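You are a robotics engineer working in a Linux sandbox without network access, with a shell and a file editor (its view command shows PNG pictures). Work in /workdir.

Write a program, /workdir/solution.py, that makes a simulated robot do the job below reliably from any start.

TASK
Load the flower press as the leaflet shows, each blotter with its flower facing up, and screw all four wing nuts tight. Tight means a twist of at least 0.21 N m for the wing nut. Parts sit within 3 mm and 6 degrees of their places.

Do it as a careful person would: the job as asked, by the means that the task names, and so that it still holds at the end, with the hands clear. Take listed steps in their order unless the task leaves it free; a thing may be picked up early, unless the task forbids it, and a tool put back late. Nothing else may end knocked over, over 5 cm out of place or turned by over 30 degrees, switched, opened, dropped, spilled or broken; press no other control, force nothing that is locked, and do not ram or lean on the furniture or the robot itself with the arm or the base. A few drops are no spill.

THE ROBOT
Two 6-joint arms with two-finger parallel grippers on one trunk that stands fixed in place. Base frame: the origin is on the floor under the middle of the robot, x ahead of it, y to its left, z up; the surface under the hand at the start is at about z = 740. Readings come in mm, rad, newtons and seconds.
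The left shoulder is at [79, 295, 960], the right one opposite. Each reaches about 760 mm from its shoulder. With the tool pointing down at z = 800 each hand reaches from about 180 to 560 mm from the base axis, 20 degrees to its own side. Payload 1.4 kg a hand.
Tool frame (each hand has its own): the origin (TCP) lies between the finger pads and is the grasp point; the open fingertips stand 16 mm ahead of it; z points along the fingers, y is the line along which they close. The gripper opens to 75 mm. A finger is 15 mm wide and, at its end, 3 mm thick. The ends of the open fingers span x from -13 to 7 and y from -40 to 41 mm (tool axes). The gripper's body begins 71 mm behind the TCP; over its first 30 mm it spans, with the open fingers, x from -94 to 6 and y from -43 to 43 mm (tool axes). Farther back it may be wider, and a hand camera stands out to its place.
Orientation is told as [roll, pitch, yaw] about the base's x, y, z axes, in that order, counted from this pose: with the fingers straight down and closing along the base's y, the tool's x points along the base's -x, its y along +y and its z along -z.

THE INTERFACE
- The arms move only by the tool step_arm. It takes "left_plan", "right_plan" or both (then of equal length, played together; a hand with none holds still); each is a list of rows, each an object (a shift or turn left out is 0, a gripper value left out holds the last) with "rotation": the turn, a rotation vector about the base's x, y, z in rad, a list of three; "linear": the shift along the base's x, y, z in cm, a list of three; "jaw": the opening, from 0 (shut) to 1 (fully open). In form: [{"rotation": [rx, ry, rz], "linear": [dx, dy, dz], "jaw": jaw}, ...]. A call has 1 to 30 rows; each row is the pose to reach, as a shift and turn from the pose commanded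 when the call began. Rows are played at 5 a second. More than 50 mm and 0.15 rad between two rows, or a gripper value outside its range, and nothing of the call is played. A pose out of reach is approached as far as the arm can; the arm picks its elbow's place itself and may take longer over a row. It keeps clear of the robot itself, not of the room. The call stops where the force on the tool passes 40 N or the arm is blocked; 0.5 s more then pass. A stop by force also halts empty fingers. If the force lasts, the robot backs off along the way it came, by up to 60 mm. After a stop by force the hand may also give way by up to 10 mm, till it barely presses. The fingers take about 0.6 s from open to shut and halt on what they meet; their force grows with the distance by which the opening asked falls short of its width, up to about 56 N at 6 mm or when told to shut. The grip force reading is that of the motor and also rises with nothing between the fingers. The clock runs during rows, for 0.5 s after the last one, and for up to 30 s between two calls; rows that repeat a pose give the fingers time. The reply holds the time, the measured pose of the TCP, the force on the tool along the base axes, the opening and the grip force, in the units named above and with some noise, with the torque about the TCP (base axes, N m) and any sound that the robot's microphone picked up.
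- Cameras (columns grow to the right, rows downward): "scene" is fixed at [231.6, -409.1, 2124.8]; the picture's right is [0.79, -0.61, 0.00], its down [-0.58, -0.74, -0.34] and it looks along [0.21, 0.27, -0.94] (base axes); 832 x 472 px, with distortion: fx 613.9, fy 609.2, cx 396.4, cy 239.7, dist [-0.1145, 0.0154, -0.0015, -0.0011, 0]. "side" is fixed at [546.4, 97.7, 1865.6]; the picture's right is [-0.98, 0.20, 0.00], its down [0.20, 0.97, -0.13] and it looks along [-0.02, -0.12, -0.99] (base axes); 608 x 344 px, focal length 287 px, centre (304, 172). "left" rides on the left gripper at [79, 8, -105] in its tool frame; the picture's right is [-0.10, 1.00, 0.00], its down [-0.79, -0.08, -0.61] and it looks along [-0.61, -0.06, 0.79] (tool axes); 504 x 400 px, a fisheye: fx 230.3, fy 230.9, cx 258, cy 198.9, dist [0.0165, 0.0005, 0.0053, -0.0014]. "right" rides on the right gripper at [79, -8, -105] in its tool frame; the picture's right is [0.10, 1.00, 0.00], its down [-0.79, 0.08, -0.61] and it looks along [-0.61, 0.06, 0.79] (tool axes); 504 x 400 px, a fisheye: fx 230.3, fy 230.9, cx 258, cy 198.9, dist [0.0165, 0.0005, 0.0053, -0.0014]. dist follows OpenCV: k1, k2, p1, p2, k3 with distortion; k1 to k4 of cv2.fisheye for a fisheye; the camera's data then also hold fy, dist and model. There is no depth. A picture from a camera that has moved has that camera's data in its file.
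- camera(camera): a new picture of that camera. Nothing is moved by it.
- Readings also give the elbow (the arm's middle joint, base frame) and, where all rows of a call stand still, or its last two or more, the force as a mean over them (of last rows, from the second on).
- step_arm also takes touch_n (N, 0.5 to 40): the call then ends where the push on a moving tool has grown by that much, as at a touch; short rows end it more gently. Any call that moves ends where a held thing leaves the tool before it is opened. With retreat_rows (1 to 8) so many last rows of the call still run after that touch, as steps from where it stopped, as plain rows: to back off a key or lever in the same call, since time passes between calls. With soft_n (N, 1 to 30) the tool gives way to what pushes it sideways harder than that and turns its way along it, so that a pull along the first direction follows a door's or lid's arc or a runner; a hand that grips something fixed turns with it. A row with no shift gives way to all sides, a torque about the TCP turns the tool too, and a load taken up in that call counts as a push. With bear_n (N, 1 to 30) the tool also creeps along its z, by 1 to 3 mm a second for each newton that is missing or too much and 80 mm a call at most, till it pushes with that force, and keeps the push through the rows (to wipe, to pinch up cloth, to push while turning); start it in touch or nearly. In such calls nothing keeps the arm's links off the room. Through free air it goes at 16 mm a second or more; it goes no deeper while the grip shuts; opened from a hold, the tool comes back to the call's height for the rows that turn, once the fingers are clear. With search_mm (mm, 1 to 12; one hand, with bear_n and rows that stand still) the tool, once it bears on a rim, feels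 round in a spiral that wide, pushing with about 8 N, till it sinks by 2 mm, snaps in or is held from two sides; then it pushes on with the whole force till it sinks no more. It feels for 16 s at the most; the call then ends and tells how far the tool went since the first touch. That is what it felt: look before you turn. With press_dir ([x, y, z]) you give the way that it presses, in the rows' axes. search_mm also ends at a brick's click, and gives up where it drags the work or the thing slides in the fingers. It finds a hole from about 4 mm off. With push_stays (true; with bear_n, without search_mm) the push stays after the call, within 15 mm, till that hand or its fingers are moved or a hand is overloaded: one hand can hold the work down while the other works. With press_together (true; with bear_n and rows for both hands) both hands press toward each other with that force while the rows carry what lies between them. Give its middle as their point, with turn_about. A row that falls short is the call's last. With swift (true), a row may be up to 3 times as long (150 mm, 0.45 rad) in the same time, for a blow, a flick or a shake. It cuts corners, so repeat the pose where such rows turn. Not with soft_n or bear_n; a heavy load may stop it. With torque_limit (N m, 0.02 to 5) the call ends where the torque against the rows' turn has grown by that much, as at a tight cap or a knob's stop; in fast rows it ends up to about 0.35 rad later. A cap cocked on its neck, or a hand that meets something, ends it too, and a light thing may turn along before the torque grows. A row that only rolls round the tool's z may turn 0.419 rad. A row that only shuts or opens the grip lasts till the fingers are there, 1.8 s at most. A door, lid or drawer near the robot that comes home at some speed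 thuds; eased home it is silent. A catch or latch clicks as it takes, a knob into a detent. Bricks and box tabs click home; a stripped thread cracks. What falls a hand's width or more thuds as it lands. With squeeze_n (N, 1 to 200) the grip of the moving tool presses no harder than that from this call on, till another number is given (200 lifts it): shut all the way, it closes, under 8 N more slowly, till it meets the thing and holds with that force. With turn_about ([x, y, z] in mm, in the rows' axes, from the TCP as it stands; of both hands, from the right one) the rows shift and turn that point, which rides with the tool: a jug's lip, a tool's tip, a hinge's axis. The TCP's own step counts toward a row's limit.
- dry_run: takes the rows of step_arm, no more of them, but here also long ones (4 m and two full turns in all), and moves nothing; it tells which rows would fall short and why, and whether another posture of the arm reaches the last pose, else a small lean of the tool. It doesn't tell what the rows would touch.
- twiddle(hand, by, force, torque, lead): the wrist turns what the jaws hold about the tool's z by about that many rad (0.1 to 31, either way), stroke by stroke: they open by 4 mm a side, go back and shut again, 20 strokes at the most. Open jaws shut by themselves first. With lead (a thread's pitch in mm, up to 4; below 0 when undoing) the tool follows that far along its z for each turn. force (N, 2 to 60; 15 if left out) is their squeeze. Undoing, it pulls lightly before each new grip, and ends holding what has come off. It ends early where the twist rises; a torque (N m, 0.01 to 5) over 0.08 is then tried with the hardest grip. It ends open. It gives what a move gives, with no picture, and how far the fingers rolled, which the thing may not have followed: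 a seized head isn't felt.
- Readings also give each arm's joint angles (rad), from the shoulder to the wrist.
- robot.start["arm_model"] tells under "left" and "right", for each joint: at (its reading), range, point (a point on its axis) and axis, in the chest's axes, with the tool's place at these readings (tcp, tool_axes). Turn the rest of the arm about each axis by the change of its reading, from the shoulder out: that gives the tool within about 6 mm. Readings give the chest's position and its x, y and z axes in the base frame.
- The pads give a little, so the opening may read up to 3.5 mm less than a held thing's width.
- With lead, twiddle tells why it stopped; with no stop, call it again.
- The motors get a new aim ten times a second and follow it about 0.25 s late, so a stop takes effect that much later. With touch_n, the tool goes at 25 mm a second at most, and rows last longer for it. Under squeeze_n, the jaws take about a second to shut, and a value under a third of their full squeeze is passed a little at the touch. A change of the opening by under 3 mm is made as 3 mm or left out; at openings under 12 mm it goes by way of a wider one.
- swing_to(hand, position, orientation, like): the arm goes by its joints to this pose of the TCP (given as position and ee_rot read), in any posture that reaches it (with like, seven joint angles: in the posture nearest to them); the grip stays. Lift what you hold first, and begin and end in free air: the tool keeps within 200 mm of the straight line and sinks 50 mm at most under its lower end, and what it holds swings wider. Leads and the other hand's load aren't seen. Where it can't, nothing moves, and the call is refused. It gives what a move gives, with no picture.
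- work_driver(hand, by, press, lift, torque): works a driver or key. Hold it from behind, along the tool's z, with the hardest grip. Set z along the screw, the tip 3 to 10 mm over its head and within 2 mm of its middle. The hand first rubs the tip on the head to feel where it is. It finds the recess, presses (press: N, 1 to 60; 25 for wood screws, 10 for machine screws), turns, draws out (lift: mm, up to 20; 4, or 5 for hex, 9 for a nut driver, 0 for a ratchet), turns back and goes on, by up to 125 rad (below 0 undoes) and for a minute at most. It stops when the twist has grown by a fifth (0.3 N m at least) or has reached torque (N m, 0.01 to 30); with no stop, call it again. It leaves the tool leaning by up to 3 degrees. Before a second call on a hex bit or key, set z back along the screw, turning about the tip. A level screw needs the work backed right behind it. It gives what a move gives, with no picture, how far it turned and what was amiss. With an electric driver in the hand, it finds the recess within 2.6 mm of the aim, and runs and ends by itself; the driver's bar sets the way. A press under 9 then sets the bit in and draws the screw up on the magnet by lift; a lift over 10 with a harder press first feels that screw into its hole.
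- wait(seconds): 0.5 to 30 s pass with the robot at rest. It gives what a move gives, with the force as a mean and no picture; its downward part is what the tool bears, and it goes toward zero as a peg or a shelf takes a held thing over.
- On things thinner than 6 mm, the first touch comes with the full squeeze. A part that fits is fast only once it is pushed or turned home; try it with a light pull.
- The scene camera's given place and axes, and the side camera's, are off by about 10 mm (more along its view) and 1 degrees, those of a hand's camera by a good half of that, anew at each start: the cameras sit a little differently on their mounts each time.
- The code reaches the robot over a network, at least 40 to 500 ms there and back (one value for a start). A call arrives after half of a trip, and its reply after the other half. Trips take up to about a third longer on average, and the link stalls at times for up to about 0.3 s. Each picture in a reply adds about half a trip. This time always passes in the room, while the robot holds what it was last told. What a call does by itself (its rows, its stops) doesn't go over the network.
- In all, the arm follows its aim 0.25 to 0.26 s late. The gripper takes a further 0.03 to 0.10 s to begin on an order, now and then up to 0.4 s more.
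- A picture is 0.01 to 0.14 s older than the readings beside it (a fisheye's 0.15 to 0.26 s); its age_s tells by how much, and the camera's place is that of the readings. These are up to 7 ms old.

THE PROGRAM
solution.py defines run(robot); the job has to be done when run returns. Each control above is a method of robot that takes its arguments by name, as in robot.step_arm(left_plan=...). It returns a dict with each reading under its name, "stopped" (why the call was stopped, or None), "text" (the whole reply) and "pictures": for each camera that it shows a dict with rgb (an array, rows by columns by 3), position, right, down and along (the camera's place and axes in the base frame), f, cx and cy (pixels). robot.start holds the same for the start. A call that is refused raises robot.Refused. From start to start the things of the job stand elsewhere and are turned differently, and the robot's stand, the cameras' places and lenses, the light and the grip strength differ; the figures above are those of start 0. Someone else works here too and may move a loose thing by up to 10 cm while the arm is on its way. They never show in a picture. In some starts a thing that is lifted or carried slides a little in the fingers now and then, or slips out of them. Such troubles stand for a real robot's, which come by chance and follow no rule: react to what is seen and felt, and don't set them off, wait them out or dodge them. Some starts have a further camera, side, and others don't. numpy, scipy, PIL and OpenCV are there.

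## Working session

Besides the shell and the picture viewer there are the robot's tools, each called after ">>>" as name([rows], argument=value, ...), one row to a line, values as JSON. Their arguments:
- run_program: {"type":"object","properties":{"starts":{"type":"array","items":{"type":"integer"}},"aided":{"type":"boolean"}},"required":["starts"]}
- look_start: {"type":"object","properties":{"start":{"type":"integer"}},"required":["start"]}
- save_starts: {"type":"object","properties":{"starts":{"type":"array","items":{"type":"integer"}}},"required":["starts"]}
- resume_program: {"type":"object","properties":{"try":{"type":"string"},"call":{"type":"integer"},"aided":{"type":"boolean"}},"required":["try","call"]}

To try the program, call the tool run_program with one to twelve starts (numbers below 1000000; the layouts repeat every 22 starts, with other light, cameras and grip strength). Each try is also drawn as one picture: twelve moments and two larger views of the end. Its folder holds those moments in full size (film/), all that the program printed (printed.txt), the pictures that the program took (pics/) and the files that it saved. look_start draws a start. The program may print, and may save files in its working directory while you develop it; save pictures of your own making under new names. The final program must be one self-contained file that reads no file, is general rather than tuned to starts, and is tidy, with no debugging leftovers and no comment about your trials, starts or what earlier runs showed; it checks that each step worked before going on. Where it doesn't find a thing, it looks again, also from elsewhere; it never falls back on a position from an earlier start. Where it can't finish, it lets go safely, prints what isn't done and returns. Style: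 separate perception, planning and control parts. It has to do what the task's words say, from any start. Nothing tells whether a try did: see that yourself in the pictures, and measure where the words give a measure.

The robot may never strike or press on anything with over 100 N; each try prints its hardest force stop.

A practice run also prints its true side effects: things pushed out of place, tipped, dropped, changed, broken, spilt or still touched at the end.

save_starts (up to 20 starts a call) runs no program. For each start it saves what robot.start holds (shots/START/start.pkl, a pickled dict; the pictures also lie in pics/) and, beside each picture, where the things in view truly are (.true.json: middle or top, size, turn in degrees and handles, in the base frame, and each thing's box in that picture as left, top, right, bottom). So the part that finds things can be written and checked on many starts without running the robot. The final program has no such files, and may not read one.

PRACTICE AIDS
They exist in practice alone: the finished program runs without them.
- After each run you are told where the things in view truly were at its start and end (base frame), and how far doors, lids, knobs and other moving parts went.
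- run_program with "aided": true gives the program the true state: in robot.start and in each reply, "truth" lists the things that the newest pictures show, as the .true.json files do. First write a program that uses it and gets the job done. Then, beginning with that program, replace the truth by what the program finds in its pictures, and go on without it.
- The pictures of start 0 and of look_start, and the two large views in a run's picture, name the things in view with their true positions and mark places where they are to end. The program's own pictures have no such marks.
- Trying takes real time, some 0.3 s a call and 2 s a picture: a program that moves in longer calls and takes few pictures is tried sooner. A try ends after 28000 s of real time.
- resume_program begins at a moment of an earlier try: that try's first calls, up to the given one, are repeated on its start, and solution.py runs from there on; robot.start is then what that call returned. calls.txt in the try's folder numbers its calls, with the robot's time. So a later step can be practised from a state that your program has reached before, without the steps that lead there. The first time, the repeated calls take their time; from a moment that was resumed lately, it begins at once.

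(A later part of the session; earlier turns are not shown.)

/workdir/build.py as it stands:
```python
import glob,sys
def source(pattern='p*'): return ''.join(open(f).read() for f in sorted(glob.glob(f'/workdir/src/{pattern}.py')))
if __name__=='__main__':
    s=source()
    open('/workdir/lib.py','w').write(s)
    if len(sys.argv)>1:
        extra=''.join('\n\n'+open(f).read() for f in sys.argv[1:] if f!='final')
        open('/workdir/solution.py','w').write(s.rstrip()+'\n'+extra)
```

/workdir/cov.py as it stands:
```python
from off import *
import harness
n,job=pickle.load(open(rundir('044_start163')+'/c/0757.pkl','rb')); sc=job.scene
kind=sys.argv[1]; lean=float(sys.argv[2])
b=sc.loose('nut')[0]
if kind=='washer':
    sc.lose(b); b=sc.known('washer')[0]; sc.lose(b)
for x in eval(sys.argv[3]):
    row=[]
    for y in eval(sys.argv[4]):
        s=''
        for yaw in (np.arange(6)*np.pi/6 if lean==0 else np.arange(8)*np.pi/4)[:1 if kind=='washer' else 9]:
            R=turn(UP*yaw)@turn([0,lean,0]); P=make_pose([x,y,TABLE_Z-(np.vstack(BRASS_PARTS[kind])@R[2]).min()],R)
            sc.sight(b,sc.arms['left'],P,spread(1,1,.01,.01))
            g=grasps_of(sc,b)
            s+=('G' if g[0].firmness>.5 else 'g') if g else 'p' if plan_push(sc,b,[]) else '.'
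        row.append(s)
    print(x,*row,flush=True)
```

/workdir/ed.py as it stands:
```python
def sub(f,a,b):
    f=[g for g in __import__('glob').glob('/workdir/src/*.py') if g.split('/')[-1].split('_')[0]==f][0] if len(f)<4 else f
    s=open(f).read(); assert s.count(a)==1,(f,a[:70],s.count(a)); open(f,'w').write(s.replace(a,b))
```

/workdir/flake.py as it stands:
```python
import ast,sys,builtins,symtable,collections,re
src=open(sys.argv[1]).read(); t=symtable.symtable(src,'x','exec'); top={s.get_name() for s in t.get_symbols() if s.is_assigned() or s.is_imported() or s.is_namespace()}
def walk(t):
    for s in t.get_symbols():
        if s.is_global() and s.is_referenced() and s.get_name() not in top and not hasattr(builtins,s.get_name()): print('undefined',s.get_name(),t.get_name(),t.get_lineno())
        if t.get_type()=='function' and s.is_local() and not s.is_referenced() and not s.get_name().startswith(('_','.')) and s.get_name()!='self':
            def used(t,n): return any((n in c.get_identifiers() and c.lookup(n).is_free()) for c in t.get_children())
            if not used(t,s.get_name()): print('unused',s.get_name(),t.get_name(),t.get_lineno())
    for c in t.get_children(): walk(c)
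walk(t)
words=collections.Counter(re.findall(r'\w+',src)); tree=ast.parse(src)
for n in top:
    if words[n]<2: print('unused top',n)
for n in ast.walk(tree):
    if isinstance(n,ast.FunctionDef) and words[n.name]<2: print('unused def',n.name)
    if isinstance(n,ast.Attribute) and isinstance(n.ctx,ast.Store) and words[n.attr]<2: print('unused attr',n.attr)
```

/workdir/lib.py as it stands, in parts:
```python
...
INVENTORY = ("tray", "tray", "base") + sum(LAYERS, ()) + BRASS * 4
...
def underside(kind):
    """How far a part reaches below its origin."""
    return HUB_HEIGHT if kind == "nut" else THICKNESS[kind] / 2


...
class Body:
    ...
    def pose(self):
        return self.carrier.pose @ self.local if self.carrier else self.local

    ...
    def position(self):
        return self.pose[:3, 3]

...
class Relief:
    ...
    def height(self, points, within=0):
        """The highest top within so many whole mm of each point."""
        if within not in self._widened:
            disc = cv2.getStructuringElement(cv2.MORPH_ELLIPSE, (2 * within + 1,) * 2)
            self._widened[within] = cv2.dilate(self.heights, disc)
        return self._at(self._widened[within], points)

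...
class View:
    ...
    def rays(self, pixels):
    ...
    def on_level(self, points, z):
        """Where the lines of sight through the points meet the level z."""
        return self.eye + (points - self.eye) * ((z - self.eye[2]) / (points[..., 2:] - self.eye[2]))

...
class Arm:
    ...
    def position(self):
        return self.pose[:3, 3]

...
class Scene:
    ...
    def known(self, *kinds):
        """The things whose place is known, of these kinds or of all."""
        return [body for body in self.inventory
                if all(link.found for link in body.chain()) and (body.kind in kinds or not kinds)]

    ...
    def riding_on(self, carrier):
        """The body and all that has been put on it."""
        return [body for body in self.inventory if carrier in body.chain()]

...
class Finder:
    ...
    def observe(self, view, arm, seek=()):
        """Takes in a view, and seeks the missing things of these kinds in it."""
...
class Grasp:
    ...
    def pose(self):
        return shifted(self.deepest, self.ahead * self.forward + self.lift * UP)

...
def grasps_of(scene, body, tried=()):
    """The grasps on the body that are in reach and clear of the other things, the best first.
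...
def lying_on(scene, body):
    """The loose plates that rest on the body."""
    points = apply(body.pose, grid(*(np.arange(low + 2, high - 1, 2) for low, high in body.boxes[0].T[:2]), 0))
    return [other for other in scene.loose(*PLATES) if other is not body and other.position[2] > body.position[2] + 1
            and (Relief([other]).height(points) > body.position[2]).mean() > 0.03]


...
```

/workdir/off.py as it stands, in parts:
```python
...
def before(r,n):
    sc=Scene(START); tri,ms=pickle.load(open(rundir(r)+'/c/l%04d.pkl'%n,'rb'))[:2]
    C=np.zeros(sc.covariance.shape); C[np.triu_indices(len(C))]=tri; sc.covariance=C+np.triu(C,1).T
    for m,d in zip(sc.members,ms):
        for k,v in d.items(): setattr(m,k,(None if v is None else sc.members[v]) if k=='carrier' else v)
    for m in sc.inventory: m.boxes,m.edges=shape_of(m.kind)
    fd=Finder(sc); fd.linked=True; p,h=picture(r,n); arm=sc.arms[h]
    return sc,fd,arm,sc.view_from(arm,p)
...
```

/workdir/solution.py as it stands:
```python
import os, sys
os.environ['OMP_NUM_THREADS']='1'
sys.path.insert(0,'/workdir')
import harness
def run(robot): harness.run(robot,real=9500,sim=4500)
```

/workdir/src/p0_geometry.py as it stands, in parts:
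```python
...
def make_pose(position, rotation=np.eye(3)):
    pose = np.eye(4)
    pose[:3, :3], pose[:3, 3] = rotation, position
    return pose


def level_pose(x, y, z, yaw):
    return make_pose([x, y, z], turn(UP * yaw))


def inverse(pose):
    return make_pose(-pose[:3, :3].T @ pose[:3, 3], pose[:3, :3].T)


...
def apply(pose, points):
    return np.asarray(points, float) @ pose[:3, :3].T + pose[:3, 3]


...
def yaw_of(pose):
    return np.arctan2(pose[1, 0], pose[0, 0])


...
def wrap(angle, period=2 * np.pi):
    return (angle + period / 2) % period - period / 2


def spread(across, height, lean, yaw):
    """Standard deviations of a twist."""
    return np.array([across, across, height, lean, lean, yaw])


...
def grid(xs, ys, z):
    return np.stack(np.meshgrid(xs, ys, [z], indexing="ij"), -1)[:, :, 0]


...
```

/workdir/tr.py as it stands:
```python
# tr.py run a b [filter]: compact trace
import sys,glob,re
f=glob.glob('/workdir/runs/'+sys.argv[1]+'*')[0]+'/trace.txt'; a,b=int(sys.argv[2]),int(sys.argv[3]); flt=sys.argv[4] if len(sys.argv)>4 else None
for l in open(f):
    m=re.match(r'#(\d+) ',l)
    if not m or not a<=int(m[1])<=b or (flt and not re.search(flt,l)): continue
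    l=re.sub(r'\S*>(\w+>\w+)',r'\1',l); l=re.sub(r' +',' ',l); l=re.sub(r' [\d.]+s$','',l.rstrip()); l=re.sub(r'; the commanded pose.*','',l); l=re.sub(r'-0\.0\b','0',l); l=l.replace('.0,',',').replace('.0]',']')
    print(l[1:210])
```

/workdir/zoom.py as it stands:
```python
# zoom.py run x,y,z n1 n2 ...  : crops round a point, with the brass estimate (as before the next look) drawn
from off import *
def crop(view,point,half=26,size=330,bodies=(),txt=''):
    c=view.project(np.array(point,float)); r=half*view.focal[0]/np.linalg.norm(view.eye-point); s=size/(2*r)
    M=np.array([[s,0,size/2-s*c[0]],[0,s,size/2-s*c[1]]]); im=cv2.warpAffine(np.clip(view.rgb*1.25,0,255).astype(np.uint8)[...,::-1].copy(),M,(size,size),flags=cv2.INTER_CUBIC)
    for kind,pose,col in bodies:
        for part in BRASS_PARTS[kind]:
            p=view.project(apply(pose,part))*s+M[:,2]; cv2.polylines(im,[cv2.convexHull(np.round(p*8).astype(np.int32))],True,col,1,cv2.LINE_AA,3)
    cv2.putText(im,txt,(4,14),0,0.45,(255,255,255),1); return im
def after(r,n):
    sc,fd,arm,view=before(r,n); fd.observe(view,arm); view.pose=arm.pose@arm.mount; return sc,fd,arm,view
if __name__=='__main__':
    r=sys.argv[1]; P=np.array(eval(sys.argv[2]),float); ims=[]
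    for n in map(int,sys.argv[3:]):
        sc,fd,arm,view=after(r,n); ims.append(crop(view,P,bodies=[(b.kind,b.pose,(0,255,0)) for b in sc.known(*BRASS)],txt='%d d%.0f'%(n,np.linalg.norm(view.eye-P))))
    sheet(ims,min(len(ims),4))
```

```bash
cd /workdir; cp -r src old/src_044; cat > /tmp/e4.py <<'E'
import ed
S=ed.sub
S('p3','''    def relief(self, *left_out):''','''    def top_plates(self):
        """The uppermost plate of each stack that has been begun."""
        plates = [body for body in self.riding_on(self.base) if body.kind in PLATES]
        return list({body.local[1, 3] > 0: body for body in sorted(plates, key=lambda body: body.local[2, 3])}.values())

    def is_covered(self, body):
        return body.carrier is self.base and body.kind in PLATES and body not in self.top_plates()

    def relief(self, *left_out):''')
S('p3b','''        for body in self.scene.known(*kinds):
            for part in body.parts:
                outline''','''        for body in itertools.filterfalse(self.scene.is_covered, self.scene.known(*kinds)):
            for part in body.parts:
                outline''')
S('p3b','''        plates = [body for body in self.scene.riding_on(base) if body.kind in PLATES]
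        tops = {body.local[1, 3] > 0: body for body in sorted(plates, key=lambda body: body.local[2, 3])}.values()
''','''        plates, tops = [body for body in self.scene.riding_on(base) if body.kind in PLATES], self.scene.top_plates()
''')
S('p3b','''        """Whether a loose thing can be there; behind the trays stands the leaflet with its pictures of them."""''','''        """Whether a loose thing can be there: on the table, and short of the leaflet with its pictures of them."""''')
S('p3b','''        return position[0] < xs.max() + TRAY_X + 60 and ys.min() - TRAY_Y - 110 < position[1] < ys.max() + TRAY_Y + 110''','''        return (xs.max() - TABLE_BEFORE_TRAY < position[0] < xs.max() + TRAY_X + 85
                and ys.min() - TRAY_Y - 110 < position[1] < ys.max() + TRAY_Y + 110)''')
S('p3b','''    def _plate_at_rest(self, view, kind, pose):
        """A plate's pose, moved along the line of sight onto what bears it, and its deviations."""
        seated = view.on_level(pose[:3, 3], TABLE_Z + TRAY_REST + underside(kind))
        for tray in self.scene.known("tray"):
            x, y, _ = apply(inverse(tray.pose), seated)
            askew = abs(wrap(yaw_of(pose) - yaw_of(tray.pose), np.pi))
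            if abs(x) < 12 and np.abs(y - PLATE_SEATS_Y).min() < 9 and askew < 0.15:
                return make_pose(seated, pose[:3, :3]), spread(3, 0.1, 0.001, 0.05)
        under = grid(*(np.arange(4, size - 3, 2) - size / 2 for size in (PLATE_LENGTH, PLATE_WIDTH)), 0)
        heights = self.scene.relief().height(apply(pose, under))
''','''    def _plate_seats(self, relief):
        """The faces on which plates lie squarely, in the trays and on the press."""
        for tray, y in itertools.product(self.scene.known("tray"), PLATE_SEATS_Y):
            yield tray.pose @ level_pose(0, y, TRAY_REST, 0)
        for base, y in itertools.product(self.scene.known("base"), (STUD_Y, -STUD_Y)):
            yield base.pose @ level_pose(0, y, relief.height(apply(base.pose, [0, y, 0])) - TABLE_Z, 0)

    def _plate_at_rest(self, view, kind, pose):
        """A plate's pose, moved along the line of sight onto what bears it, and its deviations."""
        relief = self.scene.relief()
        for seat in self._plate_seats(relief):
            seated = view.on_level(pose[:3, 3], seat[2, 3] + underside(kind))
            x, y, _ = apply(inverse(seat), seated)
            if abs(x) < 12 and abs(y) < 9 and abs(wrap(yaw_of(pose) - yaw_of(seat), np.pi)) < 0.15:
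                return make_pose(seated, pose[:3, :3]), spread(3, 0.1, 0.001, 0.05)
        under = grid(*(np.arange(4, size - 3, 2) - size / 2 for size in (PLATE_LENGTH, PLATE_WIDTH)), 0)
        heights = relief.height(apply(pose, under))
''')
S('p4','''def grasps_of(scene, body, tried=()):
    """The grasps on the body that are in reach and clear of the other things, the best first.

    Tried are tool poses that haven't led to a part being put on; grasps like them come later.
    """''','''def grasps_of(scene, body, tried=(), makeshift=False):
    """The grasps on the body that are in reach and clear of the other things, the best first.

    Tried are tool poses that haven't led to a part being put on; grasps like them come later.
    Makeshift grasps reach farther, but only serve to bring the body nearer.
    """''')
S('p4','''    for arm, heading, pitch, along in itertools.product(scene.arms.values(), headings, pitches, alongs):''','''    if makeshift:
        headings, pitches = ALL_ROUND if body.kind in BRASS else headings, RIGHTING_PITCHES
    for arm, heading, pitch, along in itertools.product(scene.arms.values(), headings, pitches, alongs):''')
S('p4','''headings = np.arange(24) * np.pi / 12 if lying''','''headings = ALL_ROUND if lying''')
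S('p4','''    if body.kind in PLATES:
        yaws = [np.pi * round(wrap(yaw_of(body.pose) - yaw_of(base)) / np.pi)]
    else:
        yaws = np.arange(24) * np.pi / 12
''','''    yaws = [np.pi * round(wrap(yaw_of(body.pose) - yaw_of(base)) / np.pi)] if body.kind in PLATES else ALL_ROUND
''')
S('p3b','''        yaws = np.arange(24) * np.pi / 12
''','')
S('p3b','''itertools.product(tilts, yaws)''','''itertools.product(tilts, ALL_ROUND)''')
S('p3b','''for yaw in yaws[:12 if''','''for yaw in ALL_ROUND[:12 if''')
S('p7','''        grasps = [] if lying_on(scene, body) else grasps_of(scene, body, tried)
        if not grasps:
            others = lying_on(scene, body) or [''','''        burden = lying_on(scene, body)
        grasps = [] if burden else grasps_of(scene, body, tried) or grasps_of(scene, body, tried, makeshift=True)
        if not grasps:
            others = burden or [''')
E
sed -n 1,40p src/p0_geometry.py; python - <<'E'
# table's near edge
from zoom import *
sc,fd,arm,view=after('044_start167',262)
for p in ((835,688),(945,661),(1130,645),(1300,668),(1475,733)):
    r=view.rays(np.array([(p[0]-756)/1.5,(p[1]-600)/1.5])); print(view.eye+r*(TABLE_Z-view.eye[2])/r[...,2])
print([t.position for t in sc.known('tray')])
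E
```

```text
"""Load the flower press as its leaflet shows and screw the four wing nuts tight.

Lengths are in mm and angles in rad, in the robot's base frame unless said otherwise.
A pose is a 4 x 4 matrix; a twist is a shift followed by a rotation vector.
"""
import collections
import contextlib
import functools
import itertools

import cv2
import numpy as np
from scipy import ndimage
from scipy.spatial.transform import Rotation

# ======================================================================================
# Geometry
# ======================================================================================

UP = np.array([0.0, 0.0, 1.0])
TOOL_DOWN = np.diag([-1.0, 1.0, -1.0])
PLANAR = [0, 1, 5]


def unit(vectors):
    vectors = np.asarray(vectors, float)
    return vectors / np.maximum(np.linalg.norm(vectors, axis=-1, keepdims=True), 1e-12)


def turn(rotation_vector):
    return cv2.Rodrigues(np.asarray(rotation_vector, float))[0]


def turn_between(first, second):
    """Rotation vector, in the outer axes, that takes the first matrix to the second."""
    return Rotation.from_matrix(second[:3, :3] @ first[:3, :3].T).as_rotvec()


def make_pose(position, rotation=np.eye(3)):
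    pose = np.eye(4)
[195.15  36.96 740.  ]
[197.6  178.37 740.  ]
[196.34 339.61 740.  ]
[196.29 481.91 740.  ]
[197.05 717.47 740.  ]
[array([533.79, 392.93, 740.  ]), array([ 540.37, -201.76,  740.  ])]
```

```bash
cd /workdir; sed -i 's/TRAY_X + 85$/TRAY_X + 60/' /tmp/e4.py; cat >> /tmp/e4.py <<'E'
S('p0','''PLANAR = [0, 1, 5]
''','''PLANAR = [0, 1, 5]
ALL_ROUND = np.arange(24) * np.pi / 12
''')
S('p1','''TABLE_Z = 740.0
''','''TABLE_Z, TABLE_BEFORE_TRAY = 740.0, 340.0
''')
E
PYTHONPATH=. python /tmp/e4.py && python build.py && sed -i 's/g=grasps_of(sc,b)$/g=grasps_of(sc,b) or grasps_of(sc,b,(),True)/' cov.py && export OMP_NUM_THREADS=1 && (python cov.py nut 0 "(650,670,690)" "(-300,-150,0,75,200)" & python cov.py washer 0 "(650,670,690)" "(-300,-150,0,75,200)" > /tmp/w.txt; python cov.py nut 1.57 "(650,670,690)" "(-300,-150,0,75,200)" >> /tmp/w.txt; wait; cat /tmp/w.txt); python - <<'E'
from off import *
for n in (214,217,220,223,226,229,238,262):
    sc,fd,arm,view=before('044_start167',n); k=set(sc.known()); fd.observe(view,arm,INVENTORY)
    print(n,[(b.kind,(inverse(sc.base.pose)@b.pose)[:3,3].round(1),round(b.support,2)) for b in set(sc.known())-k])
E
```

```text
650 GGGGGG GGGGGG GGGGGG GGGGGG GGGGGG
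670 GGGGGG GGGGGG GGGGGG GGGGGG GGGGGG
690 GGGGGG GGGGGG GGGGGG GGGGGG GGGGGG
650 g g g g g
670 g g g g g
690 g g g g g
650 GGGGGGGG GGGGGGGG GGGGGGGG GGGGGGGG GGGGGGGG
670 GGGGGGGG GGGGGGGG GGGGGGGG GGGGGGGG GGGGGGGG
690 GGGGGGGG GGGGGGGG GGGGGGGG GGGGGGGG GGGGGGGG
214 [('felt', array([-0.2, 44.5, 36.3]), np.float64(0.59))]
217 [('felt', array([ 0.1, 43.7, 36.3]), np.float64(0.84))]
220 [('felt', array([ 0.3, 44.5, 36.4]), np.float64(0.83))]
223 [('felt', array([ 0.7, 43.7, 36.4]), np.float64(0.76))]
226 [('felt', array([ 0.7, 44.3, 36.5]), np.float64(0.79))]
229 []
238 [('felt', array([ 0.5, 44.6, 36.4]), np.float64(0.91))]
262 [('felt', array([ 1. , 43.9, 36.1]), np.float64(0.93))]
```

```bash
cd /workdir && awk 'length>120' src/p*.py | head; python build.py && python flake.py lib.py | grep undefined; cat stub.sh; wc -l src/p*.py; ls
```

```text
#!/bin/bash
# usage: stub.sh "resume='021_start7/c/0100',stop='washer'"
cd /workdir && python build.py && cat > solution.py <<F
import os, sys
os.environ['OMP_NUM_THREADS']='1'
sys.path.insert(0,'/workdir')
import harness
def run(robot): harness.run(robot,$1)
F
python -c "import harness"
   135 src/p0_geometry.py
   233 src/p1_model.py
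   287 src/p2_vision.py
   343 src/p3_scene.py
   356 src/p3b_finder.py
   423 src/p4_planning.py
   180 src/p5_control.py
   442 src/p6_skills.py
   197 src/p7_job.py
  2596 total
D.pkl
X0.pkl
__pycache__
a1.py
a10.py
a2.py
a3.py
a4.py
a5.py
a6.py
a7.py
a8.py
a9.py
all5.sh
b1.py
b2.py
b3.py
b4.py
b5.py
b6.py
b7.py
build.py
c1.py
c2.py
c3.py
c4.py
c5.py
c6.py
c7.py
cols.pkl
common.py
cov.py
d1.py
d2.py
d3.py
d4.py
d5.py
d6.py
d7.py
d8.py
dev.py
devtruth.py
e1.py
e2.py
e3.py
e4.py
e5.py
ed.py
f1.py
flake.py
fp.pkl
fpts.pkl
g1.py
g2.py
g3.py
g4.py
g5.py
g6.py
g7.py
h1.py
h2.py
h3.py
h4.py
harness.py
holes0.pkl
holes6.pkl
holes8.pkl
k1.py
k2.py
k3.py
k4.py
k5.py
k6.py
kin.py
lib.py
m1.py
m2.py
m3.py
m4.py
mounts.pkl
n1.py
n2.py
n3.py
n4.py
n5.py
n6.py
n7.py
o1.pkl
o1.txt
o2.pkl
o2.txt
off.py
old
pics
poses.pkl
q1.py
q2.py
q3.py
q4.py
q5.py
rig.py
runs
scr.py
sh.py
shots
solution.py
src
ss.py
start0
stub.sh
sv.py
t1.py
t2.py
tq.py
tr.py
u1.py
u2.py
u3.py
u4.py
u5.py
u6.py
v
w1.py
w2.py
wp.py
x1.py
x2.py
x3.py
zoom.py
```

```bash
cd /workdir && cat harness.py && python tr.py 044_start163 740 820 'STEP|PICK|PUT|PUSH|SETBACK' | head -40
```

```text
"""dev harness: trace, snapshots, checkpoints. solution.py = stub that calls harness.run"""
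import sys, os, pickle, time, traceback, json
sys.path.insert(0,'/workdir')
import lib
from dev import *
T0=time.time(); TR=None; R=None; JOB=None; CFG={}
def log(*a):
    TR.write('#%d '%R.n+' '.join(str(x) for x in a)+'\n'); TR.flush()
def where():
    return '>'.join(f.name for f in traceback.extract_stack() if f.filename.endswith('lib.py') and f.name not in('run','carry_out','look','play','glide','<lambda>','_see'))
def ints(v): return '['+','.join('%.0f'%x for x in v)+']'
def f1(v): return '['+','.join('%.1f'%x for x in np.ravel(v))+']'
class Rec:
    def __init__(self,robot):
        self.r=robot; self.start=robot.start; self.Refused=robot.Refused; self.n=0; self.last=robot.start; self.lastpic={}; self.clock=0
    def __reduce__(self): return (int,())
    def __getattr__(self,k):
        f=getattr(self.r,k)
        def g(**kw):
            if time.time()-T0>CFG.get('real',9000) or self.clock>CFG.get('sim',4500) or os.path.exists('/workdir/STOP'): log('TIMEOUT'); raise Stop()
            try: rep=f(**kw)
            except self.Refused as e:
                self.n+=1; log('REFUSED',e,where()); raise
            self.n+=1; self.clock=rep.get('clock',self.clock)
            if k=='camera': self.lastpic=rep; return rep
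            self.last=rep
            extra=[l for l in rep['text'].split('\n') if not l.startswith(('left','right','chest','clock','head'))]
            extra+=[v for k2,v in rep.items() if 'out of reach' in k2]
            h='left' if 'left_plan' in kw else 'right'
            log('   mv',h[0],len(kw.get(h+'_plan',[])),f1(rep[h+'_position']),'w%.1f'%rep[h+'_width'],'F',ints(rep[h+'_force']),'T%.2f'%rep[h+'_torque'][2],where(),*(['!!',rep.get('stopped'),extra] if extra or rep.get('stopped') else []))
            return rep
        return g
ABS=[]
_abs=Scene.absorb
def absorb(self,view,arm,bodies,*a):
    r=_abs(self,view,arm,bodies,*a); c='a' if len(bodies)>len(self.riding_on(self.base)) or not bodies else bodies[0].kind[0]; ABS.append((c.upper() if r>=(a[0] if a else .4) else c)+('%d'%(r*100) if c=='a' else '')); return r
Scene.absorb=absorb
def light(sc):
    ix={m:i for i,m in enumerate(sc.members)}
    return sc.covariance[np.triu_indices(len(sc.covariance))],[{k:(ix.get(v) if k=='carrier' else v) for k,v in vars(m).items() if k not in('boxes','edges','parts','points') or isinstance(m,Arm)} for m in sc.members]
_look=Hand.look
def look(self,seek=()):
    sc=self.scene; before=set(sc.known()); t=time.process_time()
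    pickle.dump(light(sc),open('c/l%04d.pkl'%(R.n+1),'wb')); ref=min(sc.known() or [self],key=lambda b:np.linalg.norm(b.pose[:3,3]-self.pose[:3,3])+1e3*(b is self.held)); p0=inverse(ref.pose)@self.pose; del ABS[:]
    _look(self,seek)
    inn=twist_between(p0,inverse(ref.pose)@self.pose)
    now=set(sc.known()); truth=R.lastpic.get('truth')
    s='look %s %s'%(self.name[0],where())+''.join(' +'+b.kind+ints(b.position) for b in now-before)+''.join(' -'+b.kind+ints(b.position) for b in before-now)
    s+=' | '+' '.join('%s%.2f'%(b.kind[:3],b.support) for b in sc.known() if b.seen>10 and (b.support<0.5 or b is sc.base or b is self.held))
    b=self.held
    if b is not None: s+=' | held '+f1(b.local[:3,3])
    if b is not None and b is not sc.base and sc.base.found and np.linalg.norm(b.position-sc.base.position)<130:
        loc=inverse(sc.base.pose)@b.pose; s+=' rel '+f1(loc[:3,3])+' lean%.0f'%np.degrees(lean_of(loc))
        if truth:
            tb=versus(sc.base,truth); tt=versus(b,truth)
            if tb and tt:
                B=level_pose(*(np.array(tb[0]['centre'])-[0,0,34]),np.radians(tb[0]['yaw'])); B=B@level_pose(0,0,0,np.pi/2*round(wrap(yaw_of(sc.base.pose)-yaw_of(B))/(np.pi/2)))
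                s+=' true '+f1(apply(inverse(B),tt[0]['centre']))+' tilt%.0f'%tt[0]['tilt']
    log(s,'inn%.1f/%.1f'%(np.linalg.norm(inn[:3]),57.3*np.linalg.norm(inn[3:])),''.join(ABS),'%.1fs'%(time.process_time()-t))
    self.view.blockers=sc.blockers(); im=draw(self.view,sc.known(),1.5); cv2.putText(im,'%d %s'%(R.n,where()[-50:]),(6,20),0,0.55,(255,255,255),2)
    cv2.imwrite('s/%04d.jpg'%R.n,im,[cv2.IMWRITE_JPEG_QUALITY,85])
    if truth: open('truth.jsonl','a').write(json.dumps([R.n,[(t['name'],t['centre'],t['yaw'],t['tilt']) for t in truth]])+'\n')
Hand.look=look
_desc=Hand.descend
def desc(self,goal,*a,**k):
    l0=self.lag.copy(); z0=self.pose[2,3]; _desc(self,goal,*a,**k); log('   desc',self.name[0],'from %.0f'%(z0-goal[2,3]),'miss',f1(twist_between(goal,self.pose)*[1,1,1,57.3,57.3,57.3]),'used',f1(l0[:3]),'lag',f1(twist_between(self.reading,self.commanded)[:3]))
Hand.descend=desc
_si=Setback.__init__
def sinit(self,*a): _si(self,*a); log('SETBACK',*a,where())
Setback.__init__=sinit
_pick=Handler.pick
def pick(self,g):
    log('PICK',g.body.kind,ints(g.body.position),'lean%.0f'%np.degrees(lean_of(g.body.pose)),'L' if g.arm is self.scene.arms['left'] else 'R','pitch%.2f along%d lift%.1f firm%.2f slack%d width%.1f ahead%.0f head%.2f'%(g.pitch,g.along,g.lift,g.firmness,g.slack,g.width,g.ahead,heading_of(g.pose)),'HUB'*int(g.by_hub),'gr'*int(g.grounded))
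    return _pick(self,g)
Handler.pick=pick
_put=Handler.put_down
def put(self,hand,*a):
    b=hand.held; so=hand.set_opening
    def so2(*x,**k):
        log('PUT',b.kind,f1(b.position),'lean%.0f roll%.0f pitch%.2f yaw%.2f tilt%.2f'%(np.degrees(lean_of(b.pose)),np.degrees(np.arcsin(b.pose[2,1])),np.arcsin(-hand.pose[2,0]),heading_of(hand.pose),np.arcsin(hand.pose[2,1])),'low%.1f tips%.1f'%(apply(b.pose,b.points)[:,2].min(),fingertip_height(hand.pose))); return so(*x,**k)
    hand.set_opening=so2
    try: return _put(self,hand,*a)
    finally: del hand.set_opening
Handler.put_down=put
_push=Handler.push
def push(self,b,arm,poses,shift):
    log('PUSH',b.kind,ints(b.position),ints(shift),[round(float(fingertip_height(p))) for p in poses]); return _push(self,b,arm,poses,shift)
Handler.push=push
_insp=Scout.inspect
def insp(self,b):
    _insp(self,b); log('INSPECT',b.kind,f1(b.position),'lean%.0f roll%.0f sup%.2f'%(np.degrees(lean_of(b.pose)),np.degrees(np.arcsin(b.pose[2,1])),b.support))
Scout.inspect=insp
_cal=Hand.calibrate_camera
def cal(self):
    n=self.arm.mount; s=_cal(self); log('CAL',self.name,'%.2f'%s,f1(twist_between(n,self.arm.mount)*[1,1,1,57.3,57.3,57.3])); return s
Hand.calibrate_camera=cal
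class Stop(BaseException): pass
class Steps(list):
    def pop(self,i):
        r=list.pop(self,i); checkpoint(); return r
def checkpoint():
    j=JOB
    if not j.to_do: return
    views=[h.view for h in j.crew.hands]; tr=j.troubles; j.troubles=None
    for h in j.crew.hands: h.view=None
    pickle.dump((R.n,j),open('c/%04d.pkl'%R.n,'wb')); j.troubles=tr
    for h,v in zip(j.crew.hands,views): h.view=v
    log('STEP',j.to_do[0][0],'t=%d real=%d cpu=%d'%(R.clock,time.time()-T0,time.process_time()))
    if CFG.get('stop') and CFG['stop'] in j.to_do[0][0]: raise Stop()
def run(robot,**cfg):
    global TR,R,JOB
    CFG.update(cfg); os.makedirs('s',exist_ok=True); os.makedirs('c',exist_ok=True)
    TR=open('trace.txt','w'); R=Rec(robot); t0=time.time()
    if cfg.get('resume'):
        R.n,JOB=pickle.load(open('/workdir/runs/'+cfg['resume']+'.pkl','rb')); JOB.troubles=(Setback,robot.Refused)
        for h in JOB.crew.hands: h.robot=R; h.take_in(robot.start)
        for h in JOB.crew.hands if cfg.get('refind') else (): h._find_command()
    else:
        JOB=Job(R); JOB.to_do=Steps(JOB.to_do)
    if cfg.get('tries'): JOB.TRIES=cfg['tries']
    try:
        if cfg.get('script'): cfg['script'](JOB,R,log)
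        else: JOB.carry_out()
        del JOB.to_do[1:]; JOB.finish()
    except Stop: print('stopped on purpose')
    except Exception: print(traceback.format_exc()[-1200:]); log('CRASH',traceback.format_exc())
    print('calls',R.n,'clock %d real %d'%(R.clock,time.time()-t0))
757 STEP put the near right nut on t=1328 real=2799 cpu=105
764 PICK nut [645,76,747] lean89 L pitch0.63 along0 lift4.0 firm1.00 slack7 width30.0 ahead0 head-0.26 gr
780 SETBACK the fingers didn't get hold of the nut _set_aside>pick
783 PUSH nut [665,70,748] [-18,-44,0] [740, 740, 740, 740, 740, 740, 740]
797 SETBACK there is no way to take the nut _load>_set_aside
802 SETBACK there is no way to take the nut _load>_set_aside
804 SETBACK there is no way to take the nut _load>_set_aside
806 SETBACK there is no way to take the nut _load>_set_aside
808 SETBACK there is no way to take the nut _load>_set_aside
810 SETBACK there is no way to take the nut _load>_set_aside
812 SETBACK there is no way to take the nut _load>_set_aside
814 SETBACK there is no way to take the nut _load>_set_aside
816 SETBACK there is no way to take the nut _load>_set_aside
818 SETBACK there is no way to take the nut _load>_set_aside
820 SETBACK there is no way to take the nut _load>_set_aside
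```

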